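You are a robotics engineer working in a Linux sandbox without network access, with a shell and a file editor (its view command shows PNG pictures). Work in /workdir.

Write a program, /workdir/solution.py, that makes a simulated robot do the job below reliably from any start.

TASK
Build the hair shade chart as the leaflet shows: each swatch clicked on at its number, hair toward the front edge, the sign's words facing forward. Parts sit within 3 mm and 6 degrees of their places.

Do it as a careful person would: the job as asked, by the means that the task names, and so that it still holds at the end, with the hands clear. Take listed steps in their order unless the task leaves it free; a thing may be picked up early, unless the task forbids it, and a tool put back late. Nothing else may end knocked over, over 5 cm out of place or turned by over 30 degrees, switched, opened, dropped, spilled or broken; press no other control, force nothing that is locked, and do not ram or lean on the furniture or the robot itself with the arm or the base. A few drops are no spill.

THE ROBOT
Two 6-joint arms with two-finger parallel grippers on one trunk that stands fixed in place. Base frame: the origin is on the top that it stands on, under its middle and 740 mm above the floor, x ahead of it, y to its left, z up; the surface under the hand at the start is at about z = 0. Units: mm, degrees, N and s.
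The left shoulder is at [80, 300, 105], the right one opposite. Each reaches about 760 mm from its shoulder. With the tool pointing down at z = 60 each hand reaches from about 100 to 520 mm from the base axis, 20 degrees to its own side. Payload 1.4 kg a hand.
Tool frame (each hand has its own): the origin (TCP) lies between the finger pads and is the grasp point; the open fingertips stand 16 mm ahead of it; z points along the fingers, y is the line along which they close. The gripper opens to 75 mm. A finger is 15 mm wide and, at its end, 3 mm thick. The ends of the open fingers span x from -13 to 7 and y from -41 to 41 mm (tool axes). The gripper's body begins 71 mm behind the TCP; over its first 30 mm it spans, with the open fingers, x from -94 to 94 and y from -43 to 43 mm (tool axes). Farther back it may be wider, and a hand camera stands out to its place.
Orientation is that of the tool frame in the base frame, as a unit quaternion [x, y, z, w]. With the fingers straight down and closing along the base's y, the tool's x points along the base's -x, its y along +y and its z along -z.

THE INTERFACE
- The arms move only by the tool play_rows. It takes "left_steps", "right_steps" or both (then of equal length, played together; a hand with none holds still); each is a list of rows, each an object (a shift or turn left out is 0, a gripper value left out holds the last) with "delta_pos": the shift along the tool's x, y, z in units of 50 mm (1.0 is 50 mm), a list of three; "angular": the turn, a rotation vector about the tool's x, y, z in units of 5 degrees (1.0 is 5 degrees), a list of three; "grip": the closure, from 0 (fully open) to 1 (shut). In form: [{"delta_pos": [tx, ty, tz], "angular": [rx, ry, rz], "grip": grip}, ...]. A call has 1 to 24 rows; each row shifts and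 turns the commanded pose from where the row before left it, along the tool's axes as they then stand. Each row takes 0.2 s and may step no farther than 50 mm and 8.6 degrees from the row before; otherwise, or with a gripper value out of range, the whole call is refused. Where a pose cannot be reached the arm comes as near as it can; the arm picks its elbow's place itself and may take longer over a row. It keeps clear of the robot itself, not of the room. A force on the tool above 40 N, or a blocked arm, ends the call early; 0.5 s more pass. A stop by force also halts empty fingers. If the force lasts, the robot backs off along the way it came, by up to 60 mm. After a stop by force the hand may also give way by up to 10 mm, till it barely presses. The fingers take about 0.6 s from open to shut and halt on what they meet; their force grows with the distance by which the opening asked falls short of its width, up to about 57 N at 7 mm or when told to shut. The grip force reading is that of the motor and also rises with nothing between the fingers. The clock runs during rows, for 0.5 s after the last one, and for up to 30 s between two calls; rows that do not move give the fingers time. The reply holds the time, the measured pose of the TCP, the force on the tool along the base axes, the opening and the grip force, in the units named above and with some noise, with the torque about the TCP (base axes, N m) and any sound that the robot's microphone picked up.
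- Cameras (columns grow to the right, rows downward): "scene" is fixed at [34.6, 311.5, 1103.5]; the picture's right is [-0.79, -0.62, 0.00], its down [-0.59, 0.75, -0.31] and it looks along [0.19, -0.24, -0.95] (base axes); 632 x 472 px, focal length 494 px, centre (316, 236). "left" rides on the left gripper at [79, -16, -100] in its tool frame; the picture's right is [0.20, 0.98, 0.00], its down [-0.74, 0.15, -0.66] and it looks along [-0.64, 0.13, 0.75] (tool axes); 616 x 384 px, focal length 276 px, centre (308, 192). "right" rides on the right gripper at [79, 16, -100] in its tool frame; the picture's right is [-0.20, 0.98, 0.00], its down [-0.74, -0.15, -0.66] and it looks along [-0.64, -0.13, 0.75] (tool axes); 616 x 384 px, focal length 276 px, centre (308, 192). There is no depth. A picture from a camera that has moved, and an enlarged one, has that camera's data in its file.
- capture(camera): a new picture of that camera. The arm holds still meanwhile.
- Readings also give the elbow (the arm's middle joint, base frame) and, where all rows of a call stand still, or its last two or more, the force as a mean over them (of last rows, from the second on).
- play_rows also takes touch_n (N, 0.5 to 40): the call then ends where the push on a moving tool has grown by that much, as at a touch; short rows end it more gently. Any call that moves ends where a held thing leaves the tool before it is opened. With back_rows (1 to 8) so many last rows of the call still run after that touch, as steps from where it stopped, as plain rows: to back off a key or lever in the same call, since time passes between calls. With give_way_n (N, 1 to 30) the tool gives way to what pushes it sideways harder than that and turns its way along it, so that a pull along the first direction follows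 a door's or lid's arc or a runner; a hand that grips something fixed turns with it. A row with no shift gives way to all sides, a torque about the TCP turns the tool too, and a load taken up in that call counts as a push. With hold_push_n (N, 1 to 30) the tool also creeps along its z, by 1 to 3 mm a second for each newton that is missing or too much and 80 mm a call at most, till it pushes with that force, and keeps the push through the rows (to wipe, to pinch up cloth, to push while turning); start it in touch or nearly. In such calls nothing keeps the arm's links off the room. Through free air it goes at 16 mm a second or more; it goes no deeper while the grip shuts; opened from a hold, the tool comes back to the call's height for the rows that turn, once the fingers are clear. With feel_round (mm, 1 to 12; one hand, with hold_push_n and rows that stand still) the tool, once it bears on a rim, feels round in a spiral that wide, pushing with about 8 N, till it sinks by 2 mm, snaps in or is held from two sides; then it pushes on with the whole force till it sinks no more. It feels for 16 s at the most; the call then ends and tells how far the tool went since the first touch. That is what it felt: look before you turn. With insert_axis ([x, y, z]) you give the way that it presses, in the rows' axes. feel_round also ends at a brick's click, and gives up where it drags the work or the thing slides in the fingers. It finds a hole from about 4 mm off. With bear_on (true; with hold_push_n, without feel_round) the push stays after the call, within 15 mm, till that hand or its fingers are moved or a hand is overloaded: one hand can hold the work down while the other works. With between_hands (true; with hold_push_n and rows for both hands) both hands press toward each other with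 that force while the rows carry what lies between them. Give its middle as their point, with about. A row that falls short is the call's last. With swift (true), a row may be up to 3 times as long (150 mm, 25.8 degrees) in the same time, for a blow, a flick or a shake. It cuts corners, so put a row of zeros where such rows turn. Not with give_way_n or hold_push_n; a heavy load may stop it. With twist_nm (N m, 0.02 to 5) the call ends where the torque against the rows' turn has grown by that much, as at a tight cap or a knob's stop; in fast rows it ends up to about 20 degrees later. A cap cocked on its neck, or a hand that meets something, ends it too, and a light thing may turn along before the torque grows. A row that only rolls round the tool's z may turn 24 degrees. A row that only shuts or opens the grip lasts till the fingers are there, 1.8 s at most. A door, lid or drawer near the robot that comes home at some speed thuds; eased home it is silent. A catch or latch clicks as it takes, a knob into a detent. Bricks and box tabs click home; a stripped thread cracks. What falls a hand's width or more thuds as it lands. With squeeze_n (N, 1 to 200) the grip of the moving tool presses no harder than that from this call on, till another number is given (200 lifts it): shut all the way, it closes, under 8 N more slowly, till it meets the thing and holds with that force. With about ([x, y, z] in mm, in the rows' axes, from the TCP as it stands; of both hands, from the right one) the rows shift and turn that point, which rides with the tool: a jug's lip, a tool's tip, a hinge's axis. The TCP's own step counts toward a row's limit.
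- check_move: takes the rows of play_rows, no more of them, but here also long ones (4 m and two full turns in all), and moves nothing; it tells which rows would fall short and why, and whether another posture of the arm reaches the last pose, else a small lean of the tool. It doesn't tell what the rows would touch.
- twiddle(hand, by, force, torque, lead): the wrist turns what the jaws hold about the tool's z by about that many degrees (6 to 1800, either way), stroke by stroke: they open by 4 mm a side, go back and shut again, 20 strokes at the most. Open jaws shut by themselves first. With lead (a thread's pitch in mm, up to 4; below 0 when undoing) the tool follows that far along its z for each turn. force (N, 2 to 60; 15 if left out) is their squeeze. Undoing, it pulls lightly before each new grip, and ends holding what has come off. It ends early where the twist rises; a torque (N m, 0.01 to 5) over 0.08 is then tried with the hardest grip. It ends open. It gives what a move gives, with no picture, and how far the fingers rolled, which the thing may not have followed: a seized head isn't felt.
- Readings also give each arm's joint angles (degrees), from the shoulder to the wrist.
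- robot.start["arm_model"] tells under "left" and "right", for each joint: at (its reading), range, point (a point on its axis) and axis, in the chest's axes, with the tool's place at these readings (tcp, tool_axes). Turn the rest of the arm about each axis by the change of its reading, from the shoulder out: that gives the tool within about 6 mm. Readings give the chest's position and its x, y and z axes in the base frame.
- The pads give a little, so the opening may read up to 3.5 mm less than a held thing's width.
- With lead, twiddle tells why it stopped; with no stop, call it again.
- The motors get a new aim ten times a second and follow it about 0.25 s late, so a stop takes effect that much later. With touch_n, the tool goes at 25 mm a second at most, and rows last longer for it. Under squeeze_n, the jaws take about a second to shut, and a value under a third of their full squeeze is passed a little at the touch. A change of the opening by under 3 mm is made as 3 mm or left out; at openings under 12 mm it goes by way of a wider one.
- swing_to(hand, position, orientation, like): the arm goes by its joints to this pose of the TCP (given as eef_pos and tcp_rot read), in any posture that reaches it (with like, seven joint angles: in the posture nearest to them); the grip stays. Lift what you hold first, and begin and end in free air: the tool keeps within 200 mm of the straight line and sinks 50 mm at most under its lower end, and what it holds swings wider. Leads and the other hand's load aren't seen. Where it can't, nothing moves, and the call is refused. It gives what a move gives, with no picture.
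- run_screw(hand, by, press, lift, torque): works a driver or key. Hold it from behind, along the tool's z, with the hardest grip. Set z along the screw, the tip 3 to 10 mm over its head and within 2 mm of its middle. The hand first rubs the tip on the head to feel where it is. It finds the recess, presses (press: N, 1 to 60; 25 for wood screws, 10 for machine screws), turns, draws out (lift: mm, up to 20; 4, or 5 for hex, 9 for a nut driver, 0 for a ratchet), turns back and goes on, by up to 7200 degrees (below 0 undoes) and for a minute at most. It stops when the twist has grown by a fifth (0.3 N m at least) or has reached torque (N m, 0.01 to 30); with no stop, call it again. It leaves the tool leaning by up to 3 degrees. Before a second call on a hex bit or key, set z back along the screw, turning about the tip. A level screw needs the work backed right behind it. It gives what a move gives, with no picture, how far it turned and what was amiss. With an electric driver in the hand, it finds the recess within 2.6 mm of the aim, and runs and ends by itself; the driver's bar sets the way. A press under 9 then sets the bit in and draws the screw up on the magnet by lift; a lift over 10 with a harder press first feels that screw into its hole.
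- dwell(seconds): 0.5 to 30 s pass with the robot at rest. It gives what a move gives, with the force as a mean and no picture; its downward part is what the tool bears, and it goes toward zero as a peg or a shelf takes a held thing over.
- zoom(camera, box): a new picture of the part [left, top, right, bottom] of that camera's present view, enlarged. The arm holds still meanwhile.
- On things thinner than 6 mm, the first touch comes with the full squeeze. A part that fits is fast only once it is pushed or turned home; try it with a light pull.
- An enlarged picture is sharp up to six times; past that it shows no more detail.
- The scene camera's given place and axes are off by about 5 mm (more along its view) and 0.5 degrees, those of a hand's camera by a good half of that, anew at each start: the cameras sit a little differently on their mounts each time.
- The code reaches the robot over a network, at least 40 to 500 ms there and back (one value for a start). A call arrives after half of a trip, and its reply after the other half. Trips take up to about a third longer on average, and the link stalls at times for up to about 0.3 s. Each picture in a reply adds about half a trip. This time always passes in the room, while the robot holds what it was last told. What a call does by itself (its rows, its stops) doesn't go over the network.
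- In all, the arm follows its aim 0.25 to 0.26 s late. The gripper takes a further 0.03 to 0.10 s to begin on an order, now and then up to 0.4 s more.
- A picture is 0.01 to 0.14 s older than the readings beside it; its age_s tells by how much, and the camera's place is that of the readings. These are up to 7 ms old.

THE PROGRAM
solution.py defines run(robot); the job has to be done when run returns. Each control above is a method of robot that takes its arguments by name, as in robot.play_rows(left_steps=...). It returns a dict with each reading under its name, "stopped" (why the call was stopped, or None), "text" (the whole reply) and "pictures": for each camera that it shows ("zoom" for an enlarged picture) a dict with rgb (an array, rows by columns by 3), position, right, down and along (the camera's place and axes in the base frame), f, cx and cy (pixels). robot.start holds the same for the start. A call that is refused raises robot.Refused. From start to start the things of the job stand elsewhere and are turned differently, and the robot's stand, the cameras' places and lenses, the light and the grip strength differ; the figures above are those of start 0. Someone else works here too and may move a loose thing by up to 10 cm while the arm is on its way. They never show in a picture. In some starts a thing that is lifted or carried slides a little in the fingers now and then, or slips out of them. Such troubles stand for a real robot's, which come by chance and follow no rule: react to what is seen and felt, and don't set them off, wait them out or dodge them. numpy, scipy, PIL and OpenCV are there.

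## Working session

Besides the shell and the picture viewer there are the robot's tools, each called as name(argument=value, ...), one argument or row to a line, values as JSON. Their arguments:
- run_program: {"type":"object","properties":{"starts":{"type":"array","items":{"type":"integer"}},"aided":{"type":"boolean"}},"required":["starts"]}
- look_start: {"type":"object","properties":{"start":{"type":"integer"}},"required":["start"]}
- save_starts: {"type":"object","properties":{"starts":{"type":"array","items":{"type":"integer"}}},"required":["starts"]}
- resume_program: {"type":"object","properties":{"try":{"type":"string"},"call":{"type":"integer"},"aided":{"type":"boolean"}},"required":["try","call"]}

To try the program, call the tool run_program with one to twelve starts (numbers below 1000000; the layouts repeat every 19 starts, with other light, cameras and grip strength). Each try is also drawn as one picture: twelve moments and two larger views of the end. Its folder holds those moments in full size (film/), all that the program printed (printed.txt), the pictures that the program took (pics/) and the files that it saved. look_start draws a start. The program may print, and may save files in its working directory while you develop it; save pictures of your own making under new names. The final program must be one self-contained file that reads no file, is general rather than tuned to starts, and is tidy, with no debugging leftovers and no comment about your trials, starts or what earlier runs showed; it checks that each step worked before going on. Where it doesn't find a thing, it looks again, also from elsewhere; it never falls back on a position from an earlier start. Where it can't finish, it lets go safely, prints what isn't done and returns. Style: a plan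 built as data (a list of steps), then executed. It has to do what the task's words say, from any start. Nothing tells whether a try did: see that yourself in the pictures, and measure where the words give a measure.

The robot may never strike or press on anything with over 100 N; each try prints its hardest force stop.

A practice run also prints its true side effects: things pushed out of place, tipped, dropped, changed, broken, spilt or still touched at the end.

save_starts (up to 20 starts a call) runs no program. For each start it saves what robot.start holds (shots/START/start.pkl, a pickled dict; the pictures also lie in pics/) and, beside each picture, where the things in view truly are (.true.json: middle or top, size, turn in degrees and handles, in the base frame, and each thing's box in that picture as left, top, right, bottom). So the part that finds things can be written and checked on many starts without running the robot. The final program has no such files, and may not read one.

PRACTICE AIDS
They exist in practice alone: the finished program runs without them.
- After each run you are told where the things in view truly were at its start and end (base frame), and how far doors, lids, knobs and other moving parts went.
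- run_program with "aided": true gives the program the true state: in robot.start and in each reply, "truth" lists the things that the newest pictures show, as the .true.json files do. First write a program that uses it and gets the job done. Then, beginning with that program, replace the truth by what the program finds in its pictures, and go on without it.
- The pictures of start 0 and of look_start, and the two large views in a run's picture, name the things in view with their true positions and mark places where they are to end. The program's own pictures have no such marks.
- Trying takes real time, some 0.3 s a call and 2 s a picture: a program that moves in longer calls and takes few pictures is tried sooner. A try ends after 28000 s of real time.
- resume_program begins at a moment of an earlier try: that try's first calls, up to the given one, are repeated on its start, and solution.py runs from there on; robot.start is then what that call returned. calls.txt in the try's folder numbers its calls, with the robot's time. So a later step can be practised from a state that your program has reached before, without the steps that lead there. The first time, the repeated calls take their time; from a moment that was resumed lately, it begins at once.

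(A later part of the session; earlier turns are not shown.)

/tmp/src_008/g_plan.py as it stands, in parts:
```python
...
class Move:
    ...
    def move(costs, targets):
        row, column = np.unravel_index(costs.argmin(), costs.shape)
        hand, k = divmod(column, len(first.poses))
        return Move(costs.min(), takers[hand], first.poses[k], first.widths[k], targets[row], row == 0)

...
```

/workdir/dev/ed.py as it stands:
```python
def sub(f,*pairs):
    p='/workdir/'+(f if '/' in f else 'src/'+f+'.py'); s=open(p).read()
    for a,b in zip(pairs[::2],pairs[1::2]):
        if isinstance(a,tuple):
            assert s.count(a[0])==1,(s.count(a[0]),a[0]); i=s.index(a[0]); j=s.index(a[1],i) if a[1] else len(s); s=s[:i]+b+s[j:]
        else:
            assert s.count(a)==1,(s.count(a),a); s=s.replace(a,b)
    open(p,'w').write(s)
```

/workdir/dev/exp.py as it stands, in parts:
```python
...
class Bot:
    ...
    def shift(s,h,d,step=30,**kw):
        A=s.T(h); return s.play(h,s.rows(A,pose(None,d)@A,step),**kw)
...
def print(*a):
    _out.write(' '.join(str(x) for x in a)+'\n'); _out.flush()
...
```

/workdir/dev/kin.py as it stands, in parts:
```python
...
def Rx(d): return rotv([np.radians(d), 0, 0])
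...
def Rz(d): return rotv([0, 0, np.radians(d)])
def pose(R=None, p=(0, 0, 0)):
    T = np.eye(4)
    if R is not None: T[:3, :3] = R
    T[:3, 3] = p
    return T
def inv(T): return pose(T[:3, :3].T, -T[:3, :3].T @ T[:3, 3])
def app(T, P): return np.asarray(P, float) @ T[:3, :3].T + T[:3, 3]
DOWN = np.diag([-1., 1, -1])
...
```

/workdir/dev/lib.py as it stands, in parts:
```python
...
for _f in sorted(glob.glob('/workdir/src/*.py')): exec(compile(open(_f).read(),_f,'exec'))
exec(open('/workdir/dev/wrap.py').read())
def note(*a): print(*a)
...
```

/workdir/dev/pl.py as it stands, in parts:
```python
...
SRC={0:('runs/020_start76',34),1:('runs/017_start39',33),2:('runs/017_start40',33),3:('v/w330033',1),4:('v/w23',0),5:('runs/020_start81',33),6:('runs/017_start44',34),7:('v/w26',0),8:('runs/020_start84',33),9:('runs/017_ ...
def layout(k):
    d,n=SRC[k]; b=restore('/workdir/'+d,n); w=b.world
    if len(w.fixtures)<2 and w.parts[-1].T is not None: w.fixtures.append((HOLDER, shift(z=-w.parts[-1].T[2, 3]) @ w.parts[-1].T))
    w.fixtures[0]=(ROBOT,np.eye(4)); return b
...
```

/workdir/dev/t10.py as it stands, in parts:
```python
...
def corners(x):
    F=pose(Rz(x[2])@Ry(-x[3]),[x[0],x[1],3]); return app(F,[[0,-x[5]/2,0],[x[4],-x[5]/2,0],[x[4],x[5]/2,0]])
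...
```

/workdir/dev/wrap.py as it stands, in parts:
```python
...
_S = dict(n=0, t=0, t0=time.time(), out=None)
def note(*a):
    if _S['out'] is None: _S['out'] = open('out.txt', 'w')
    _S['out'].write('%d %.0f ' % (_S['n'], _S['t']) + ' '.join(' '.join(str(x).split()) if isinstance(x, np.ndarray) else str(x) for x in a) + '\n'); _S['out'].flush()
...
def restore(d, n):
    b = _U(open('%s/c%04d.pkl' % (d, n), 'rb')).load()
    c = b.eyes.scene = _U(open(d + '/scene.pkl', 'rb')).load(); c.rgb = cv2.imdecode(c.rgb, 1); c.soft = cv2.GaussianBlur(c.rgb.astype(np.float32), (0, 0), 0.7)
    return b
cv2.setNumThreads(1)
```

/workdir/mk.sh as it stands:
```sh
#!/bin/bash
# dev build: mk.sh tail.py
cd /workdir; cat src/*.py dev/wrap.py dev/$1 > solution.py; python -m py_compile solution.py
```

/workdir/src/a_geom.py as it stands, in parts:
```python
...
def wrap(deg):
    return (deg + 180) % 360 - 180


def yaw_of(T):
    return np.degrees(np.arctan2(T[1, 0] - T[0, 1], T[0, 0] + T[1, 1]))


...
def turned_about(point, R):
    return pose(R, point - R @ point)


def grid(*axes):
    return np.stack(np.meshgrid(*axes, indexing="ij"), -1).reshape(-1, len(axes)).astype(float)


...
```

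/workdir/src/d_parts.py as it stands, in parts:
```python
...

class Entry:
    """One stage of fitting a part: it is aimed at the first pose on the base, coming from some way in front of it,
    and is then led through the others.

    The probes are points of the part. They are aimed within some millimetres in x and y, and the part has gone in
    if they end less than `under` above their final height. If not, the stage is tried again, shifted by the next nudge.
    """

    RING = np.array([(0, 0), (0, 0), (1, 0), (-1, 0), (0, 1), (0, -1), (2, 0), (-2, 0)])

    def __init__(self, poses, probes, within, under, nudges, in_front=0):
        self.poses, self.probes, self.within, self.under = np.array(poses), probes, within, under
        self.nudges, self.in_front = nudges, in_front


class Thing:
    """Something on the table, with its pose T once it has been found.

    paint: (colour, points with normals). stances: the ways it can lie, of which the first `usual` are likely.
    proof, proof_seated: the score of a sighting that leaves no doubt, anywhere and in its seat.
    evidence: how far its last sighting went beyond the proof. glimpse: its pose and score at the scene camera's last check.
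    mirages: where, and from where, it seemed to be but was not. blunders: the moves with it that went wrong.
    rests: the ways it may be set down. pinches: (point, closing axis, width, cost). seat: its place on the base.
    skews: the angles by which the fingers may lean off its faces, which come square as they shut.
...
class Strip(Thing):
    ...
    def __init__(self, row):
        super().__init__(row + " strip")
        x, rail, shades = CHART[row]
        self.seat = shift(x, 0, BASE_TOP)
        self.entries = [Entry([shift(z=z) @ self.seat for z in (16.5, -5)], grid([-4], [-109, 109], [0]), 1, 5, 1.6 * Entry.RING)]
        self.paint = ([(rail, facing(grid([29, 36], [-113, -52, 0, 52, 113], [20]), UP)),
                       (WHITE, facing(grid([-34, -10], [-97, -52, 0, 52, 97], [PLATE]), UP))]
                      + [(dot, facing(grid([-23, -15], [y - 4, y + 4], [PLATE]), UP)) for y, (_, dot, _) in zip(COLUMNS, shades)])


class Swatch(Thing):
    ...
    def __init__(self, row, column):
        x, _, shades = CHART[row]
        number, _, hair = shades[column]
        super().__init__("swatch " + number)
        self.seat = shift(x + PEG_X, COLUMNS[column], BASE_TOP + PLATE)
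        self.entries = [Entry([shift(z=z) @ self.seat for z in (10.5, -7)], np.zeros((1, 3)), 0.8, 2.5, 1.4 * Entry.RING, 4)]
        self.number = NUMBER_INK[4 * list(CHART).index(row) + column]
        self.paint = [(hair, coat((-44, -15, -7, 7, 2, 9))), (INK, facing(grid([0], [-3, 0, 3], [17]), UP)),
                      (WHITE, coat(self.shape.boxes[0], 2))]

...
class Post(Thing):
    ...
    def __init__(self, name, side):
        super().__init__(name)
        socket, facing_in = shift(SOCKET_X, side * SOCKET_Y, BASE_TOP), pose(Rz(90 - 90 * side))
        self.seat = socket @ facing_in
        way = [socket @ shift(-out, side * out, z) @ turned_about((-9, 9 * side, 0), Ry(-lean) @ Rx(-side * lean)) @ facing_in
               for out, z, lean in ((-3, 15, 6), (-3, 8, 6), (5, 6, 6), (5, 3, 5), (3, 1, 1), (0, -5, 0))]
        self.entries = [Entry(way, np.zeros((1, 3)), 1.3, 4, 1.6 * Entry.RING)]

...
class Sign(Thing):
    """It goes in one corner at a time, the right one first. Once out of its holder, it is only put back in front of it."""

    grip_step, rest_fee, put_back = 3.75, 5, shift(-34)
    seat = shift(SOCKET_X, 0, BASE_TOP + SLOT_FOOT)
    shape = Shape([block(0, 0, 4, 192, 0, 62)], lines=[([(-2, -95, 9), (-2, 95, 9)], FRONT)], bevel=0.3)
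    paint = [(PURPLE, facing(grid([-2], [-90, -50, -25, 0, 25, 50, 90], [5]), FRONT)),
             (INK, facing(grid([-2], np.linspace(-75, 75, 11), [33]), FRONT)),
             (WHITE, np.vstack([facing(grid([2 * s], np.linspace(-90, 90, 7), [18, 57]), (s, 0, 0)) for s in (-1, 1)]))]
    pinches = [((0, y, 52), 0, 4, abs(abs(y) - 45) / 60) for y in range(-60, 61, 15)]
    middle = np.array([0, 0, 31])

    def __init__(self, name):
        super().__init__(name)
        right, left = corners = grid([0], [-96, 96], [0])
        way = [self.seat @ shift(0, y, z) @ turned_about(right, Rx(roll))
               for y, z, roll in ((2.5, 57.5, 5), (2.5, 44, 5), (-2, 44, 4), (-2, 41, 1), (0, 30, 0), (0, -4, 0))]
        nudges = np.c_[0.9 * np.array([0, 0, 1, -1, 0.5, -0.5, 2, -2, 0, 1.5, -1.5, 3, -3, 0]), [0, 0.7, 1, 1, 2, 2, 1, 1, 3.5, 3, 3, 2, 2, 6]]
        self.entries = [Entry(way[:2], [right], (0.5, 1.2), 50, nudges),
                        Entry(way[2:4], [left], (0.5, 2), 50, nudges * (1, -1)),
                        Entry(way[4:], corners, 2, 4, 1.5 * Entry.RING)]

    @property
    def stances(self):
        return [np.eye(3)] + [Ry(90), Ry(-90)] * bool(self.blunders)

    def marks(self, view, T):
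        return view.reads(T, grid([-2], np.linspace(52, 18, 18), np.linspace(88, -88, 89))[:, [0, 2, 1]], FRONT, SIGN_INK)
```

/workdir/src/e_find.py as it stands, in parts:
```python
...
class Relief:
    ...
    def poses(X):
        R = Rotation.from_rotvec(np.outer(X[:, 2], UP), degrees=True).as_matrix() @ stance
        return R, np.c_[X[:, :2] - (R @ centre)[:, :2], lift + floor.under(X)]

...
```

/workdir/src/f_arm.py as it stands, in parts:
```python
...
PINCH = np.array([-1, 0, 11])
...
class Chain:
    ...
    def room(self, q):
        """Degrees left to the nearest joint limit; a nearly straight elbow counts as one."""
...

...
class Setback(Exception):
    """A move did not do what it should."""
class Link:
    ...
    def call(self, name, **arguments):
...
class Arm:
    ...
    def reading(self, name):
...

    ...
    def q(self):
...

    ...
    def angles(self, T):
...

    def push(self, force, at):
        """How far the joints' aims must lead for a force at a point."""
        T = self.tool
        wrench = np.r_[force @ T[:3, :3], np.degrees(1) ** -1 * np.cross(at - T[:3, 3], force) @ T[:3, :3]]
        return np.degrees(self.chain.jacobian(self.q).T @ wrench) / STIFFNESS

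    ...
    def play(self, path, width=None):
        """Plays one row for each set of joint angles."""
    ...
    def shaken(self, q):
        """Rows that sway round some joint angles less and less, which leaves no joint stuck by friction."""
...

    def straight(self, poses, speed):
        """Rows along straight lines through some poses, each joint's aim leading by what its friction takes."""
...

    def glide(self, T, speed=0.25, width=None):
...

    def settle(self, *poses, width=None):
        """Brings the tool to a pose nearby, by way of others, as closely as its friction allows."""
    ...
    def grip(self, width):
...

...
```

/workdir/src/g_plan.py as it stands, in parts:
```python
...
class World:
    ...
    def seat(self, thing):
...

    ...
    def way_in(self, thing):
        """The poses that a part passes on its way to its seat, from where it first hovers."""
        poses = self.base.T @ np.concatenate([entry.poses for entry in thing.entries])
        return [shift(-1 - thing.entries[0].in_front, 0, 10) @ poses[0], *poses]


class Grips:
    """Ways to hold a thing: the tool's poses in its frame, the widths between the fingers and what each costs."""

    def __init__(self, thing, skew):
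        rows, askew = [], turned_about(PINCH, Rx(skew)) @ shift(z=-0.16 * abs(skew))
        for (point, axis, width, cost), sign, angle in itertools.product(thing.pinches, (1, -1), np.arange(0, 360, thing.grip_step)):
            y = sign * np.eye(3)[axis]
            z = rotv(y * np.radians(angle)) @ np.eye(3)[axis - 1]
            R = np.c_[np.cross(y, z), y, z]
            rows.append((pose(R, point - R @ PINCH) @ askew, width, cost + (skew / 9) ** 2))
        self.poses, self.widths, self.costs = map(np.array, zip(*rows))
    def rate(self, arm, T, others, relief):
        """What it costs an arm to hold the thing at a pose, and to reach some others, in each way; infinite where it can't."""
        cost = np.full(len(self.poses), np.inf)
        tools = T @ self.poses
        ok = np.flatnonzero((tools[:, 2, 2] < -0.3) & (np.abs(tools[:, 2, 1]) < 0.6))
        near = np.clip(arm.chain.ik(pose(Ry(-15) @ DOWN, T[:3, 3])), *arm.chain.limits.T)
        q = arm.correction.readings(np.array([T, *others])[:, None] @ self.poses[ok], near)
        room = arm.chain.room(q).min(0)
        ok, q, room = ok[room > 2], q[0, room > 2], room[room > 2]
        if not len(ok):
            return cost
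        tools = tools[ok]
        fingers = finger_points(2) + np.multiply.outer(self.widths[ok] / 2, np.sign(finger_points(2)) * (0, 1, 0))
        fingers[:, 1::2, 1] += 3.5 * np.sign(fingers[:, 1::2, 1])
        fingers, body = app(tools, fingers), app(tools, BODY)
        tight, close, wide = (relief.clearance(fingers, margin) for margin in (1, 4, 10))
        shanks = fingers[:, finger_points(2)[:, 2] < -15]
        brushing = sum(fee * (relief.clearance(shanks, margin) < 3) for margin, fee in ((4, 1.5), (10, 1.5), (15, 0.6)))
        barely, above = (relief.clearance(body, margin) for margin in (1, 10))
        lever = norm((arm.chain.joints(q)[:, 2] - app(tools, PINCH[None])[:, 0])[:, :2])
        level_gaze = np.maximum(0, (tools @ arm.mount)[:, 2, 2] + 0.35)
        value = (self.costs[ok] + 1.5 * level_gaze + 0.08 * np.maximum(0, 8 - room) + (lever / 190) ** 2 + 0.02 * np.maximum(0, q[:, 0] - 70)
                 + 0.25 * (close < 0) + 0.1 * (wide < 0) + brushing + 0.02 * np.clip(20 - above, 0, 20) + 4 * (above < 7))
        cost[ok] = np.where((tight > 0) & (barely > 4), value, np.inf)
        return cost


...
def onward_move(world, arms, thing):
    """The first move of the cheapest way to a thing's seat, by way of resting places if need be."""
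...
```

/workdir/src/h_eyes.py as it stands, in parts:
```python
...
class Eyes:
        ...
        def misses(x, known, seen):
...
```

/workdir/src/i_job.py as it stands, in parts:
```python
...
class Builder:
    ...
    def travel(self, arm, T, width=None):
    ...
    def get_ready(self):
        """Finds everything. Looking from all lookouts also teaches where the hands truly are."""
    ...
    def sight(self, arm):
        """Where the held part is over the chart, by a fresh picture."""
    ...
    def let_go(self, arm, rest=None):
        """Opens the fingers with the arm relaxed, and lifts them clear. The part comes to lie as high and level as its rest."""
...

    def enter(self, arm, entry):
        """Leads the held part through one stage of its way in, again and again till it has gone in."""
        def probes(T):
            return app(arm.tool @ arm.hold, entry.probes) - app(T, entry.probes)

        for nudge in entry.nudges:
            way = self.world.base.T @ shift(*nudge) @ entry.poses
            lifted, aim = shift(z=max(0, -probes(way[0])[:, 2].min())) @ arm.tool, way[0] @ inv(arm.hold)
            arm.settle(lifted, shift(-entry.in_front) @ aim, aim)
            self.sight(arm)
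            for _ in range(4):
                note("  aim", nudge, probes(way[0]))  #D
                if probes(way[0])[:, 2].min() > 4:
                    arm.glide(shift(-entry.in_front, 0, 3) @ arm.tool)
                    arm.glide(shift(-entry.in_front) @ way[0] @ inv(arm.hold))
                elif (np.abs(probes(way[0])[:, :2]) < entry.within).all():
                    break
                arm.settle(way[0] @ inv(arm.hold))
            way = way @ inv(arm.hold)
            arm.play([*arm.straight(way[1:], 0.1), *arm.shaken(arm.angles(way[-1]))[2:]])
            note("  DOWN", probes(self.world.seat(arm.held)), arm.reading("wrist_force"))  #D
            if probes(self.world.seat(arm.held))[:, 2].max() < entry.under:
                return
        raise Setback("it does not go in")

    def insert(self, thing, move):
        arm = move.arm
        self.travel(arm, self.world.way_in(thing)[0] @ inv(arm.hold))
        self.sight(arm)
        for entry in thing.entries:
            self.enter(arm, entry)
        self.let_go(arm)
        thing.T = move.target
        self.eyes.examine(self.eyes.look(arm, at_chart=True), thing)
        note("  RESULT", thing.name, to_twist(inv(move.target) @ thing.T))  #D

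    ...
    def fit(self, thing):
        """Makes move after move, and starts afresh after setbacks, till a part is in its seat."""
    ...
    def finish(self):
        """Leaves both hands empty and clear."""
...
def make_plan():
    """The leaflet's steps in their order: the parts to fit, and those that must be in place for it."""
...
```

View /workdir/v/a.png

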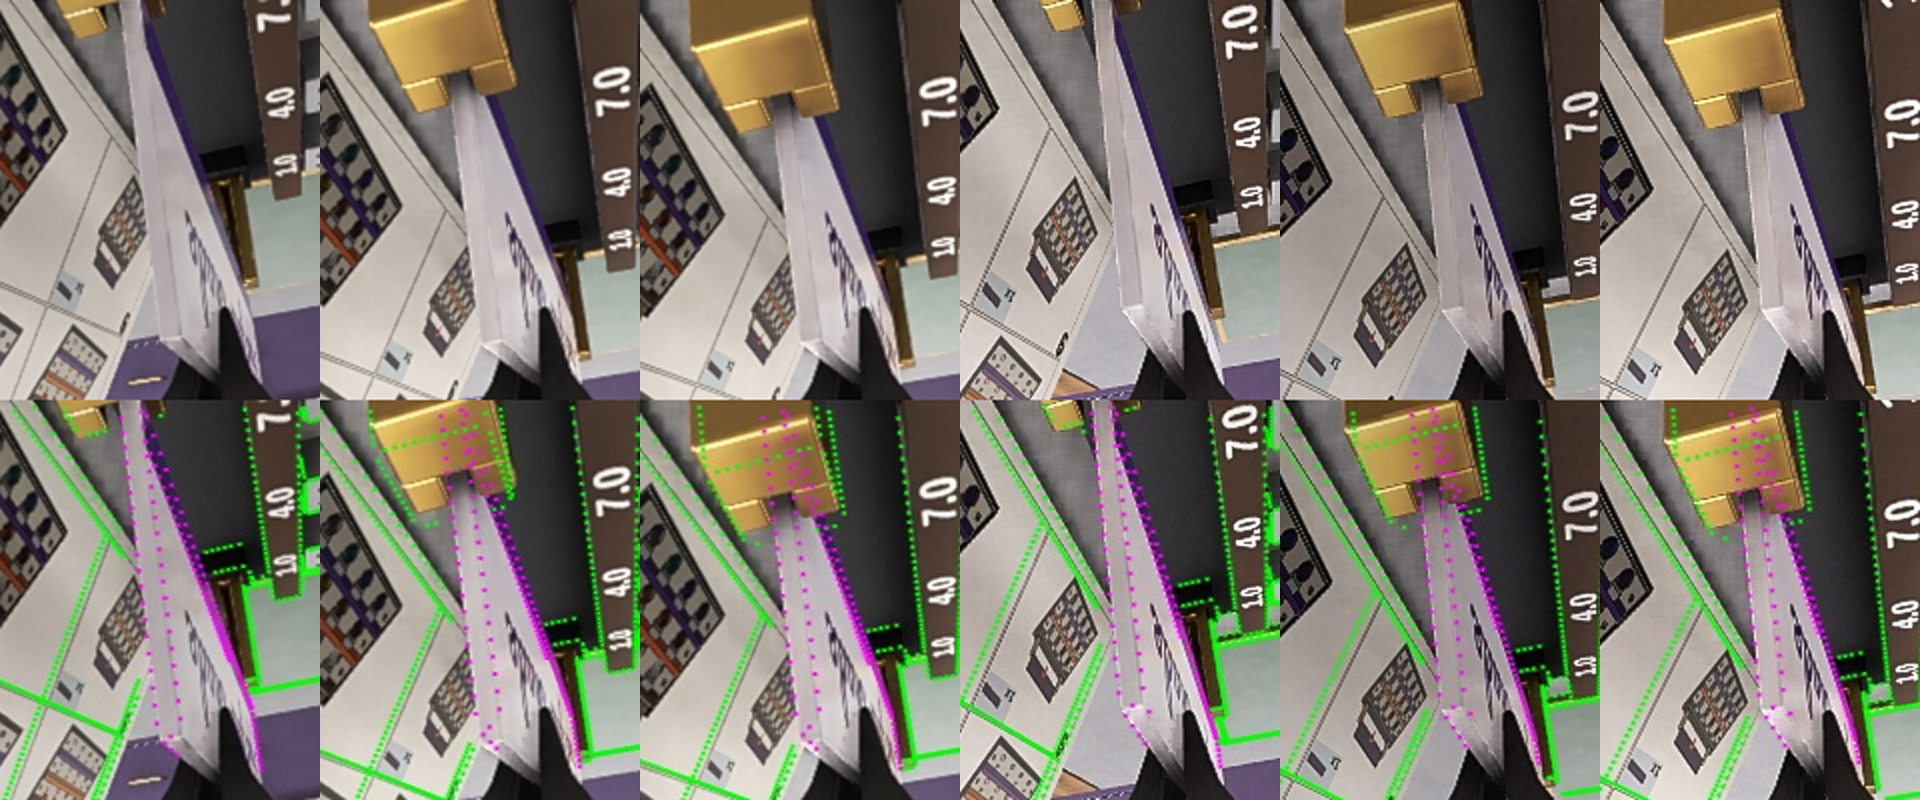

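```bash
cd /workdir && cat > /tmp/e.py <<'E'
exec(open('/workdir/dev/ed.py').read())
sub('d_parts', ('class Entry:','class Thing:'), '''class Entry:
    """How a part goes into its seat: it is aimed at a start on the base, coming from some way in front of it,
    and is then led along some legs, each a list of poses and a height.

    The probes are points of the part. They are aimed within some millimetres in x and y, and must end each leg
    less than its height above their seat. If not, all is tried again, shifted by the next nudge.
    """

    RING = np.array([(0, 0), (0, 0), (1, 0), (-1, 0), (0, 1), (0, -1), (2, 0), (-2, 0)])

    def __init__(self, start, legs, probes, within, nudge, in_front=0, speed=0.1):
        self.start, self.legs, self.probes, self.within = start, legs, probes, within
        self.nudges, self.in_front, self.speed = nudge * self.RING, in_front, speed


''',
"self.entries = [Entry([shift(z=z) @ self.seat for z in (16.5, -5)], grid([-4], [-109, 109], [0]), 1, 5, 1.6 * Entry.RING)]",
"self.entry = Entry(shift(z=16.5) @ self.seat, [([shift(z=-5) @ self.seat], 5)], grid([-4], [-109, 109], [0]), 1, 1.6)",
"self.entries = [Entry([shift(z=z) @ self.seat for z in (10.5, -7)], np.zeros((1, 3)), 0.8, 2.5, 1.4 * Entry.RING, 4)]",
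"self.entry = Entry(shift(z=10.5) @ self.seat, [([shift(z=-7) @ self.seat], 2.5)], np.zeros((1, 3)), 0.8, 1.4, in_front=4)",
"self.entries = [Entry(way, np.zeros((1, 3)), 1.3, 4, 1.6 * Entry.RING)]",
"self.entry = Entry(way[0], [(way[1:], 4)], np.zeros((1, 3)), 1.3, 1.6)",
("        right, left = corners = grid","    @property\n    def stances"),
'''        corners = grid([0], [-96, 96], [0])

        def at(y, z, roll, x=0, yaw=0):
            return self.seat @ shift(x, y, z) @ turned_about(corners[0], Rz(yaw) @ Rx(roll))

        def zigzag(first, last, count, x=0, yaw=0):
            return [at(*place, (-1) ** k * x, (-1) ** k * yaw) for k, place in enumerate(np.linspace(first, last, count))]

        engage = [*zigzag((10, 42, 8), (-1, 42, 8), 9, x=3), at(-4, 42, 6), *zigzag((-4, 42, 4), (-4, 40, 0), 4, yaw=1.7),
                  *zigzag((-3, 39, 0), (2, 36, 0), 4, yaw=1.1), at(0, 34, 0)]
        lower = [*zigzag((0, 24, 0), (0, 6, 0), 3, yaw=0.6), at(0, -4, 0)]
        self.entry = Entry(at(13, 42, 8), [(engage, 47), (lower, 5)], corners, (1.2, 2), np.array([1.5, 2.5]), in_front=20, speed=0.05)

''')
sub('g_plan', ("        poses = self.base.T @ np.concatenate([entry.poses","\n\nclass Grips"),
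'''        poses = self.base.T @ np.concatenate([[thing.entry.start]] + [leg for leg, _ in thing.entry.legs])
        return [shift(-1 - thing.entry.in_front, 0, 10) @ poses[0], *poses]
''',
"        room = arm.chain.room(q).min(0)\n        ok, q, room = ok[room > 2], q[0, room > 2], room[room > 2]\n",
"        room, bend = arm.chain.room(q).min(0), q[..., 2].min(0) + arm.chain.kink\n        strain = 0.08 * np.maximum(0, 8 - room) + np.maximum(0, 3 - bend / 12) ** 2\n        ok, q, strain = ok[room > 2], q[0, room > 2], strain[room > 2]\n",
"1.5 * level_gaze + 0.08 * np.maximum(0, 8 - room) +","1.5 * level_gaze + strain +")
sub('i_job', ("    def enter(self, arm, entry):","        self.let_go(arm)\n        thing.T = move.target"),
'''    def aim(self, arm, entry, start):
        """Brings the held part to the start of its way in."""
        lifted, tool = shift(z=max(0, -arm.misses(entry.probes, start)[:, 2].min())) @ arm.tool, start @ inv(arm.hold)
        arm.settle(lifted, shift(-entry.in_front) @ tool, tool)
        self.sight(arm)
        for _ in range(4):
            miss, tool = arm.misses(entry.probes, start), start @ inv(arm.hold)
            note("  aim", miss)  #D
            if miss[:, 2].min() > 4:
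                arm.glide(shift(-entry.in_front, 0, 3) @ arm.tool)
                arm.glide(shift(-entry.in_front) @ tool)
            elif (np.abs(miss[:, :2]) < entry.within).all():
                break
            arm.settle(tool)

    def lead(self, arm, entry, way):
        """Leads the held part through some poses, and tells how far above its seat it ends."""
        way = way @ inv(arm.hold)
        arm.play([*arm.straight(way, entry.speed), *arm.shaken(arm.angles(way[-1]))[2:]])
        note("  DOWN", arm.misses(entry.probes, self.world.seat(arm.held)), arm.reading("wrist_force"))  #D
        return arm.misses(entry.probes, self.world.seat(arm.held))[:, 2].max()

    def enter(self, arm, entry):
        """Leads the held part along its way in, again and again till it has gone in."""
        for nudge in entry.nudges:
            base = self.world.base.T @ shift(*nudge)
            self.aim(arm, entry, base @ entry.start)
            if all(self.lead(arm, entry, base @ way) < height for way, height in entry.legs):
                return
        raise Setback("it does not go in")

    def insert(self, thing, move):
        arm = move.arm
        self.travel(arm, self.world.way_in(thing)[0] @ inv(arm.hold))
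        self.sight(arm)
        self.enter(arm, thing.entry)
''')
sub('f_arm', "    def push(self, force, at):", '''    def misses(self, points, T):
        """How far some points of the held part are from where they would be at a pose."""
        return app(self.tool @ self.hold, points) - app(T, points)

    def push(self, force, at):''')
E
python /tmp/e.py; cat > dev/t2.py <<'E'
import sys; sys.argv=['x']; __name__='x'
exec(open('/workdir/dev/pl.py').read())
for s in SRC:
    b=layout(s); w=b.world; t=w.parts[-1]
    for p in w.parts[:-1]: p.T=w.seat(p); p.seated=True
    t0=time.time(); m=onward_move(w,b.arms,t); Q=np.array([m.arm.angles(T@m.grip) for T in w.way_in(t)])
    print(s,w.seat(t)[:2,3],t.T[:2,3],round(yaw_of(t.T)),m.arm.hand,round(m.cost,2),m.final,m.grip[:3,2],app(m.grip,PINCH),'elbow',Q[:,2].min().round(),Q[:,2].argmin(),m.arm.angles(t.T@m.grip).round(),'%.1fs'%(time.time()-t0))
E
python dev/t2.py
```

```text
Traceback (most recent call last):
  File "/workdir/dev/t2.py", line 6, in <module>
    t0=time.time(); m=onward_move(w,b.arms,t); Q=np.array([m.arm.angles(T@m.grip) for T in w.way_in(t)])
                      ~~~~~~~~~~~^^^^^^^^^^^^
  File "/workdir/src/g_plan.py", line 159, in onward_move
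    ways = Handling(world, arms, thing)
  File "/workdir/src/g_plan.py", line 107, in __init__
    self.seating = self.rate(self.seat, world.way_in(thing))
                                        ~~~~~~~~~~~~^^^^^^^
  File "/workdir/src/g_plan.py", line 49, in way_in
    poses = self.base.T @ np.concatenate([[thing.entry.start]] + [leg for leg, _ in thing.entry.legs])
                                           ^^^^^^^^^^^
AttributeError: 'Sign' object has no attribute 'entry'
```

```bash
cd /workdir && cat > /tmp/e.py <<'E'
exec(open('/workdir/dev/ed.py').read())
sub('dev/wrap.py', "    return b\n", '''    for old, new in zip(b.world.parts, [p for s in make_plan() for p in s.parts]):
        for k, v in vars(new).items():
            if k in ('entry', 'paint') or not hasattr(old, k): setattr(old, k, v)
    return b
''')
E
python /tmp/e.py; python dev/t2.py
```

```text
0 [468.84  73.12] [ 464.56 -231.53] 0 right 2.23 True [ 0.    0.38 -0.92] [  0. -60.  52.] elbow 45.0 18 [-15.  40.  71.  77.  66.  73.] 0.2s
1 [469.39 124.88] [ 470.17 -193.21] -3 right 2.16 True [ 0.    0.79 -0.61] [  0. -45.  52.] elbow 50.0 18 [  -8.   34.   82.   71.   37. -101.] 0.2s
2 [465.31  67.25] [ 481.1  -243.54] 1 right 0.65 True [ 0.    0.56 -0.83] [  0. -45.  52.] elbow 47.0 18 [ -8.  32.  78.  72.  54. -98.] 0.2s
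3 [471.34  75.93] [ 476.71 -249.86] 0 right 1.61 True [ 0.    0.66 -0.75] [  0. -45.  52.] elbow 44.0 18 [  -9.   37.   71.   78.   48. -106.] 0.2s
4 [474.54  76.81] [ 470.36 -238.81] 0 right 2.23 True [ 0.    0.61 -0.79] [  0. -45.  52.] elbow 40.0 18 [  -8.   36.   72.   79.   52. -101.] 0.2s
5 [468.02  54.16] [ 467.25 -244.65] 0 right 1.24 True [ 0.    0.61 -0.79] [  0. -45.  52.] elbow 46.0 18 [  -9.   35.   74.   77.   52. -100.] 0.2s
6 [472.99  60.25] [ 481.85 -242.29] 2 right 1.38 True [ 0.    0.61 -0.79] [  0. -45.  52.] elbow 44.0 18 [  -8.   35.   74.   76.   54. -102.] 0.2s
7 [481.38  81.17] [ 477.73 -248.77] 0 right 2.04 True [ 0.    0.66 -0.75] [  0. -45.  52.] elbow 41.0 18 [  -9.   36.   74.   78.   50. -105.] 0.2s
8 [470.26  41.56] [ 466.74 -247.84] 0 right 1.18 True [ 0.    0.61 -0.79] [  0. -45.  52.] elbow 48.0 18 [ -8.  36.  72.  78.  53. -99.] 0.2s
9 [422.7  101.64] [ 421.35 -187.52] 0 right 0.35 True [ 0.    0.5  -0.87] [  0. -45.  52.] elbow 48.0 18 [  2.  19.  96.  62.  59. -85.] 0.2s
10 [474.92  48.52] [ 463.36 -243.86] 0 right 1.13 True [ 0.    0.61 -0.79] [  0. -45.  52.] elbow 44.0 18 [ -8.  33.  77.  74.  55. -98.] 0.2s
11 [444.93  43.59] [ 449.18 -249.57] 0 right 0.89 True [ 0.    0.61 -0.79] [  0. -45.  52.] elbow 49.0 18 [  -9.   34.   76.   75.   51. -102.] 0.2s
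12 [474.23  14.37] [ 479.47 -288.06] 0 right 1.4 True [ 0.    0.32 -0.95] [  0. -45.  52.] elbow 54.0 16 [-17.  41.  66.  78.  72.  72.] 0.2s
13 [453.34  15.53] [ 463.36 -287.34] 0 right 0.54 True [ 0.    0.2  -0.98] [  0. -45.  52.] elbow 54.0 18 [-15.  35.  74.  72.  78.  69.] 0.2s
14 [474.97  13.39] [ 469.1  -286.51] 0 right 0.31 True [ 0.    0.5  -0.87] [  0. -45.  52.] elbow 52.0 18 [ -12.   32.   76.   74.   61. -103.] 0.2s
16 [454.7   15.91] [ 454.8  -280.73] 0 right 0.36 True [ 0.    0.44 -0.9 ] [  0. -45.  52.] elbow 48.0 18 [  -9.   31.   78.   76.   64. -101.] 0.2s
17 [472.28  54.65] [ 477.83 -244.47] 0 right 0.68 True [ 0.    0.56 -0.83] [  0. -45.  52.] elbow 48.0 18 [ -7.  33.  75.  75.  56. -96.] 0.2s
18 [477.63  69.86] [ 472.5  -242.25] 0 right 1.28 True [ 0.    0.61 -0.79] [  0. -45.  52.] elbow 44.0 18 [ -9.  33.  77.  74.  52. -99.] 0.2s
```

```bash
cd /workdir && cat > dev/x6.py <<'E'
def run(robot):
    _S['robot']=robot
    try:
        plan=make_plan(); b=Builder(robot,[p for s in plan for p in s.parts]); b.plan=plan; w=b.world
        b.get_ready()
        for p in w.parts[-3:-1]: b.fit(p)
        sign=w.parts[-1]; real=b.enter; rng=np.random.default_rng(int(abs(robot.start['left_eef_pos'][0]*100)))
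        def enter(arm,entry):
            for k in range(8):
                e=rng.uniform(-1,1,5)*(2,3,2,3,0.6)*(k>0)
                b.aim(arm,entry,w.base.T@entry.start)
                keep=arm.hold; pinch=app(inv(keep),PINCH)
                arm.hold=keep@inv(shift(*e[:3])@turned_about(pinch,Rx(e[3])@Rz(e[4])))
                arm.settle(w.base.T@entry.start@inv(arm.hold)); out=[]
                for way,height in entry.legs:
                    z=b.lead(arm,entry,w.base.T@way); fake,arm.hold=arm.hold,keep
                    out.append(arm.misses(entry.probes,w.seat(sign))); arm.hold=fake
                    b.link.call('zoom',camera=arm.hand,box=[180,0,420,220])
                    if z>height: break
                arm.hold=keep
                note('TRIAL',k,e,'OK' if z<5 else 'FAIL',*out)
            real(arm,entry)
        Builder.enter=lambda s,a,e: enter(a,e)
        b.fit(sign); b.finish()
    except Exception: note(traceback.format_exc())
    raise SystemError
E
./mk.sh x6.py
```

```text
(no output)
```

run_program(
  starts=[102,60,91,105],
)

```text
start 102: the program crashed; ended at 599 s after 216 calls; force stops 0; side effects: none; picture: runs/024_start102/film.png
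truly, at the start (base frame, mm): chart base middle [348.0, 92.0, 15.0], turned -91.0 degrees; sign post middle [331.0, -414.0, 9.0], turned -77.0 degrees; sign post middle [314.0, -337.0, 41.0], turned 12.0 degrees; chart sign middle [470.0, -240.0, 37.0], turned -90.0 degrees; fashion shade strip middle [335.0, 380.0, 16.0], turned -90.0 degrees; natural shade strip middle [227.0, 380.0, 16.0], turned -90.0 degrees; warm shade strip middle [443.0, 380.0, 16.0], turned -90.0 degrees; hair swatch middle [299.0, -291.0, 14.0], turned -90.0 degrees; hair swatch middle [385.0, -238.0, 14.0], turned -90.0 degrees; hair swatch middle [213.0, -185.0, 14.0], turned -90.0 degrees; hair swatch middle [299.0, -132.0, 14.0], turned -90.0 degrees; hair swatch middle [379.0, -129.0, 14.0], turned -2.0 degrees; hair swatch middle [221.0, -302.0, 14.0], turned 12.0 degrees; hair swatch middle [299.0, -185.0, 14.0], turned -90.0 degrees; hair swatch middle [287.0, -230.0, 14.0], turned -104.0 degrees; hair swatch middle [213.0, -238.0, 14.0], turned -90.0 degrees
truly, at the end (base frame, mm): chart base middle [348.0, 92.0, 15.0], turned -91.0 degrees; sign post middle [474.0, -11.0, 51.0], turned 89.0 degrees; sign post middle [478.0, 189.0, 51.0], turned -91.0 degrees; chart sign middle [476.0, 88.0, 63.0], turned -91.0 degrees; fashion shade strip middle [335.0, 380.0, 16.0], turned -90.0 degrees; natural shade strip middle [227.0, 380.0, 16.0], turned -90.0 degrees; warm shade strip middle [443.0, 380.0, 16.0], turned -90.0 degrees; hair swatch middle [299.0, -291.0, 14.0], turned -90.0 degrees; hair swatch middle [385.0, -238.0, 14.0], turned -90.0 degrees; hair swatch middle [213.0, -185.0, 14.0], turned -90.0 degrees; hair swatch middle [299.0, -132.0, 14.0], turned -90.0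 degrees; hair swatch middle [380.0, -129.0, 14.0], turned -2.0 degrees; hair swatch middle [222.0, -302.0, 14.0], turned 13.0 degrees; hair swatch middle [299.0, -185.0, 14.0], turned -90.0 degrees; hair swatch middle [288.0, -230.0, 14.0], turned -104.0 degrees; hair swatch middle [213.0, -238.0, 14.0], turned -90.0 degrees
Traceback (most recent call last):
  File "solution.py", line 2048, in run
    raise SystemError
SystemError

start 60: the program crashed; ended at 602 s after 194 calls; force stops 0; side effects: none; picture: runs/024_start60/film.png
truly, at the start (base frame, mm): chart base middle [341.0, 93.0, 15.0], turned -91.0 degrees; sign post middle [378.0, -404.0, 35.0], turned 65.0 degrees; sign post middle [431.0, -414.0, 35.0], turned 96.0 degrees; chart sign middle [470.0, -240.0, 37.0], turned -90.0 degrees; fashion shade strip middle [335.0, 380.0, 16.0], turned -90.0 degrees; natural shade strip middle [227.0, 380.0, 16.0], turned -90.0 degrees; warm shade strip middle [517.0, 445.0, 15.0], turned 120.0 degrees; hair swatch middle [299.0, -291.0, 14.0], turned -90.0 degrees; hair swatch middle [385.0, -238.0, 14.0], turned -90.0 degrees; hair swatch middle [385.0, -132.0, 14.0], turned -90.0 degrees; hair swatch middle [213.0, -291.0, 14.0], turned -90.0 degrees; hair swatch middle [299.0, -185.0, 14.0], turned -90.0 degrees; hair swatch middle [299.0, -238.0, 14.0], turned -90.0 degrees; hair swatch middle [213.0, -238.0, 14.0], turned -90.0 degrees; hair swatch middle [385.0, -291.0, 14.0], turned -90.0 degrees; hair swatch middle [213.0, -132.0, 14.0], turned -90.0 degrees
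truly, at the end (base frame, mm): chart base middle [341.0, 93.0, 15.0], turned -91.0 degrees; sign post middle [468.0, -10.0, 51.0], turned 89.0 degrees; sign post middle [470.0, 191.0, 51.0], turned -90.0 degrees; chart sign middle [469.0, 91.0, 63.0], turned -91.0 degrees; fashion shade strip middle [335.0, 380.0, 16.0], turned -90.0 degrees; natural shade strip middle [227.0, 380.0, 16.0], turned -90.0 degrees; warm shade strip middle [517.0, 445.0, 15.0], turned 120.0 degrees; hair swatch middle [299.0, -291.0, 14.0], turned -90.0 degrees; hair swatch middle [385.0, -238.0, 14.0], turned -90.0 degrees; hair swatch middle [213.0, -185.0, 14.0], turned -90.0 degrees; hair swatch middle [299.0, -132.0, 14.0], turned -90.0 degrees; hair swatch middle [385.0, -132.0, 14.0], turned -90.0 degrees; hair swatch middle [213.0, -291.0, 14.0], turned -90.0 degrees; hair swatch middle [299.0, -185.0, 14.0], turned -90.0 degrees; hair swatch middle [299.0, -238.0, 14.0], turned -90.0 degrees; hair swatch middle [213.0, -238.0, 14.0], turned -90.0 degrees
Traceback (most recent call last):
  File "solution.py", line 2048, in run
    raise SystemError
SystemError

start 91: the program crashed; ended at 667 s after 210 calls; force stops 0; side effects: none; picture: runs/024_start91/film.png
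truly, at the start (base frame, mm): chart base middle [338.0, 38.0, 15.0], turned -88.0 degrees; sign post middle [447.0, -464.0, 35.0], turned 31.0 degrees; sign post middle [331.0, -453.0, 35.0], turned 34.0 degrees; chart sign middle [470.0, -290.0, 37.0], turned -90.0 degrees; fashion shade strip middle [335.0, 330.0, 16.0], turned -90.0 degrees; natural shade strip middle [227.0, 330.0, 16.0], turned -90.0 degrees; warm shade strip middle [473.0, 369.0, 16.0], turned 75.0 degrees; hair swatch middle [305.0, -362.0, 14.0], turned 49.0 degrees; hair swatch middle [385.0, -288.0, 14.0], turned -90.0 degrees; hair swatch middle [213.0, -235.0, 14.0], turned -90.0 degrees; hair swatch middle [299.0, -182.0, 14.0], turned -90.0 degrees; hair swatch middle [385.0, -182.0, 14.0], turned -90.0 degrees; hair swatch middle [213.0, -341.0, 14.0], turned -90.0 degrees; hair swatch middle [299.0, -235.0, 14.0], turned -90.0 degrees; hair swatch middle [299.0, -288.0, 14.0], turned -90.0 degrees; hair swatch middle [203.0, -290.0, 14.0], turned -102.0 degrees
truly, at the end (base frame, mm): chart base middle [338.0, 38.0, 15.0], turned -88.0 degrees; sign post middle [463.0, 142.0, 51.0], turned -88.0 degrees; sign post middle [468.0, -58.0, 51.0], turned 90.0 degrees; chart sign middle [466.0, 43.0, 63.0], turned -88.0 degrees; fashion shade strip middle [335.0, 330.0, 16.0], turned -90.0 degrees; natural shade strip middle [227.0, 330.0, 16.0], turned -90.0 degrees; hair swatch middle [306.0, -362.0, 14.0], turned 49.0 degrees; hair swatch middle [385.0, -288.0, 14.0], turned -90.0 degrees; hair swatch middle [213.0, -235.0, 14.0], turned -90.0 degrees; hair swatch middle [299.0, -182.0, 14.0], turned -90.0 degrees; hair swatch middle [385.0, -182.0, 14.0], turned -90.0 degrees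; hair swatch middle [213.0, -341.0, 14.0], turned -90.0 degrees; hair swatch middle [299.0, -235.0, 14.0], turned -90.0 degrees; hair swatch middle [299.0, -288.0, 14.0], turned -90.0 degrees; hair swatch middle [203.0, -290.0, 14.0], turned -102.0 degrees; hair swatch middle [385.0, -341.0, 14.0], turned -90.0 degrees
Traceback (most recent call last):
  File "solution.py", line 2048, in run
    raise SystemError
SystemError

start 105: the program crashed; ended at 621 s after 226 calls; force stops 0; side effects: none; picture: runs/024_start105/film.png
truly, at the start (base frame, mm): chart base middle [355.0, 52.0, 15.0], turned -90.0 degrees; sign post middle [480.0, -422.0, 9.0], turned -138.0 degrees; sign post middle [297.0, -339.0, 41.0], turned -136.0 degrees; chart sign middle [470.0, -240.0, 37.0], turned -90.0 degrees; fashion shade strip middle [336.0, 373.0, 16.0], turned -90.0 degrees; natural shade strip middle [228.0, 373.0, 16.0], turned -90.0 degrees; warm shade strip middle [471.0, 428.0, 16.0], turned -85.0 degrees; hair swatch middle [299.0, -291.0, 14.0], turned -90.0 degrees; hair swatch middle [385.0, -238.0, 14.0], turned -90.0 degrees; hair swatch middle [213.0, -185.0, 14.0], turned -90.0 degrees; hair swatch middle [299.0, -132.0, 14.0], turned -90.0 degrees; hair swatch middle [385.0, -132.0, 14.0], turned -90.0 degrees; hair swatch middle [213.0, -291.0, 14.0], turned -90.0 degrees; hair swatch middle [299.0, -185.0, 14.0], turned -90.0 degrees; hair swatch middle [299.0, -238.0, 14.0], turned -90.0 degrees; hair swatch middle [213.0, -238.0, 14.0], turned -90.0 degrees
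truly, at the end (base frame, mm): chart base middle [355.0, 52.0, 15.0], turned -90.0 degrees; sign post middle [483.0, -49.0, 51.0], turned 90.0 degrees; sign post middle [484.0, 151.0, 51.0], turned -90.0 degrees; chart sign middle [483.0, 50.0, 63.0], turned -90.0 degrees; fashion shade strip middle [336.0, 373.0, 16.0], turned -90.0 degrees; natural shade strip middle [228.0, 373.0, 16.0], turned -90.0 degrees; warm shade strip middle [471.0, 428.0, 16.0], turned -85.0 degrees; hair swatch middle [300.0, -291.0, 14.0], turned -90.0 degrees; hair swatch middle [386.0, -238.0, 14.0], turned -90.0 degrees; hair swatch middle [214.0, -186.0, 14.0], turned -90.0 degrees; hair swatch middle [299.0, -132.0, 14.0], turned -90.0 degrees; hair swatch middle [385.0, -132.0, 14.0], turned -90.0 degrees; hair swatch middle [214.0, -292.0, 14.0], turned -90.0 degrees; hair swatch middle [300.0, -185.0, 14.0], turned -90.0 degrees; hair swatch middle [300.0, -238.0, 14.0], turned -90.0 degrees; hair swatch middle [214.0, -239.0, 14.0], turned -90.0 degrees
Traceback (most recent call last):
  File "solution.py", line 2048, in run
    raise SystemError
SystemError
```

```bash
cd /workdir; for s in 102 60 91 105; do echo $s; awk '/CHECKPOINT sign/{f=1} f' runs/024_start$s/out.txt | grep -E "TRIAL|SETBACK|RESULT|SLID| move|Error" | cut -c1-220; done
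```

```text
102
96 235  move right 1.69 True  [464.01 77.51 32. ] -1 0 grip [ 0. 0.71 -0.71] [ 0. -45. 52.]
116 289 TRIAL 0 [-0. -0. -0. -0. -0.] OK [[-1.24 0.27 31.94] [-0.71 0.26 31.81]] [[0.93 1.25 0.45] [0.7 1.25 2.08]]
127 325 TRIAL 1 [-0.97 2.64 1.27 -1.46 0.09] OK [[ 0.08 2.15 35.46] [ 0.02 2.09 30.65]] [[ 0.98 4.45 3.35] [-0.16 4.46 1.1 ]]
138 361 TRIAL 2 [-1.29 1.1 -0.73 2.69 -0.38] FAIL [[-1.1 4.13 28.79] [-0.18 3.89 37.81]] [[-0.07 5.29 1.77] [ 0.32 4.96 12.82]]
152 403 TRIAL 3 [ 1.01 0.87 -0.49 -2.61 0.33] FAIL [[ 1.43 -0.38 39.01] [ 0.2 -0.51 31.12]] [[2.08 3.56 5.35] [0.17 3.56 1.43]]
166 441 TRIAL 4 [ 1.89 -1.18 -1.75 -0.3 0.21] OK [[ 1.12 -0.99 32.06] [ 0.23 -0.97 30.96]] [[2.13 2.4 0.2 ] [0.6 2.42 2.26]]
181 486 TRIAL 5 [-0.8 1.86 1.24 -1.59 -0.43] OK [[-0.66 3.99 37.23] [-0.33 3.96 34.29]] [[-0.13 4.93 1.93] [-0.66 4.94 1.32]]
192 522 TRIAL 6 [ 0.39 -0.88 0.19 0.68 0.07] OK [[ 1.25 0.58 34.45] [ 0.41 0.58 37.32]] [[1.83 3.17 0.32] [0.54 3.11 6.12]]
204 559 TRIAL 7 [ 1.09 -1.01 -1.31 2.91 0.11] FAIL [[ 0.26 3.58 30.03] [-0.84 3.32 40.47]] [[ 2.02 3.96 0.63] [ 0.73 3.58 13.1 ]]
215 595   RESULT sign [ 0.98 0.78 -0.37 0.1 -1.26 -0.06]
60
81 218  move right 1.65 True  [460.58 96.78 32. ] -1 0 grip [ 0. 0.66 -0.75] [ 0. -45. 52.]
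99 273 TRIAL 0 [-0. -0. -0. -0. -0.] OK [[ 0.04 1.07 33.31] [-0.57 1.07 32.77]] [[1.41 2.27 0.05] [0.53 2.27 1.8 ]]
110 312 TRIAL 1 [ 1.97 1.62 -1. -2.33 0.54] FAIL [[ 2.19 -0.35 34.6 ] [ 0.2 -0.49 26.8 ]] [[ 1.62 4.19 4.54] [-1.66 4.18 1.35]]
122 353 TRIAL 2 [ 0.51 2.69 -0.23 0.02 -0.49] OK [[ 0.06 2.09 31.94] [ 1.6 2.06 31.55]] [[ 0.05 4.03 -0.81] [ 1.09 4.01 0.82]]
133 392 TRIAL 3 [ 0.39 1.86 1.64 -2.05 -0.22] FAIL [[ 0.33 -0.29 38.03] [ 0.68 -0.41 31.54]] [[1.48 3.84 5.09] [0.83 3.82 2.29]]
145 432 TRIAL 4 [ 1.42 1.19 -1.05 -2.61 0.2 ] FAIL [[ 1.93 -1.17 38.4 ] [ 0.79 -1.32 30.56]] [[ 1.92 3.38 5.93] [-0.5 3.35 2.01]]
157 472 TRIAL 5 [ 0.51 -2.34 1.96 2.57 -0.52] OK [[ 0.08 0.35 37.36] [ 1.13 0.1 46.77]] [[-0.03 2.52 -0.23] [ 0.4 2.24 10.09]]
168 511 TRIAL 6 [-0.07 0.73 -1.75 -2.15 0.2 ] FAIL [[ 1.07 0.23 37.15] [-0.77 0.15 31.26]] [[ 0.76 3.71 4.03] [-2.11 3.71 2. ]]
179 550 TRIAL 7 [-0.12 1.05 1.5 -0.38 -0.48] OK [[-0.54 0.73 32.74] [ 0.73 0.71 32.11]] [[0.36 3.78 0.53] [0.78 3.77 2.29]]
193 596   RESULT sign [ 1.87 1.02 -0.29 0.23 -1.27 0.05]
91
86 242  move right 1.58 True  [473.97 47.57 32. ] 2 0 grip [ 0. 0.38 -0.92] [ 0. -45. 52.]
107 306 TRIAL 0 [-0. -0. 0. 0. 0.] OK [[-0.31 -0.44 34.8 ] [ 0.03 -0.43 34.66]] [[-1.21 0.53 -2.29] [-1.87 0.51 -2.16]]
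119 349 TRIAL 1 [-1.28 1.72 -1.26 0.94 -0.2 ] OK [[-1.08 2.55 32.36] [-0.6 2.53 35.55]] [[-1.49 0.68 -2.41] [-0.81 0.68 0.17]]
133 397 TRIAL 2 [ 1.59 2.92 -1.38 1.03 0.24] FAIL [[ 1.51 3.27 33.47] [ 0.32 3.21 36.08]] [[ 0.75 3.16 3.54] [-0.53 3. 10.08]]
146 442 TRIAL 3 [ 0.64 2.33 -0.83 -1.66 -0.45] OK [[-2.07 1.34 31.85] [-1.09 1.26 25.43]] [[-1.41 1.08 2.35] [-1.72 1.03 -1.79]]
159 486 TRIAL 4 [-0.11 1.42 0.21 -0.26 -0. ] OK [[-1.68 1.06 35.31] [-1.69 1.05 33.66]] [[-2.34 0.53 -0.25] [-2.8 0.51 -1.87]]
172 531 TRIAL 5 [ 0.14 1.72 -0.98 -1.03 0.24] OK [[-0.88 0.55 35.74] [-1.96 0.48 32.24]] [[-1.8 1.14 -0.81] [-3.92 1.05 -2.43]]
184 574 TRIAL 6 [-1.46 0.21 0.37 -1.16 0.13] OK [[-1.73 -0.68 32.79] [-1.71 -0.72 28.56]] [[-1.72 0.49 1.19] [-2.38 0.45 -1.45]]
196 617 TRIAL 7 [-0.89 -0.68 -0.14 1.84 -0.35] OK [[-1.49 0.62 33.63] [-0.81 0.57 39.06]] [[-2.18 0.68 -2.97] [-0.81 0.64 2.45]]
209 662   RESULT sign [-0.92 1.94 -0.11 0.09 0.12 0.23]
105
106 259  move right 1.22 True  [480.16 46.16 32. ] 0 0 grip [ 0. 0.66 -0.75] [ 0. -45. 52.]
125 309 TRIAL 0 [ 0. -0. -0. 0. -0.] OK [[ 0.65 1.82 36.46] [ 0.31 1.82 36.9 ]] [[ 1.05 2.42 -0.46] [ 0.92 2.41 1.46]]
137 347 TRIAL 1 [ 1.67 2.51 -1.98 1.77 -0.15] OK [[ 1.55 5.8 29.88] [ 2.35 5.71 35.65]] [[ 0.95 6.78 -1.41] [ 1.16 6.64 5.86]]
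149 384 TRIAL 2 [-1.83 -0.51 1.01 0.67 0.29] OK [[-0.4 1.84 35.58] [-1.72 1.82 38.43]] [[-0.03 3.08 0.38] [-1.42 3.05 3.87]]
161 421 TRIAL 3 [-0.2 2.81 -1.9 1.96 -0.09] OK [[ 0.28 5.06 33.1 ] [ 0.45 4.96 39.24]] [[ 0.9 6.01 -1.46] [ 0.81 5.86 6.21]]
173 459 TRIAL 4 [-0.8 2.8 -0.85 0.36 -0.54] OK [[-1.43 4.33 28.95] [-0.15 4.32 29.96]] [[ 0.13 4.92 -1.5 ] [ 1.28 4.89 1.63]]
185 496 TRIAL 5 [ 1.73 -0.78 -0.58 1.25 0.5 ] OK [[ 1.88 2.05 34.69] [ 0.04 1.96 40.28]] [[ 2.51 3.49 -1.33] [-0.17 3.36 5.53]]
197 533 TRIAL 6 [-0.52 0.57 0.89 2.55 0.14] OK [[ 0.44 3.9 34.47] [-0.7 3.68 43.75]] [[ 1.19 5.42 -1.34] [ 0.44 5.15 8.87]]
212 576 TRIAL 7 [-1.68 2.26 1.53 1.78 -0.12] OK [[-0.59 4.73 36.34] [-0.55 4.64 42.32]] [[-0.23 5.58 -1.61] [ 0.15 5.46 5.14]]
225 616   RESULT sign [ 1.53 0.58 -0.32 0.38 -1.34 0.22]
```

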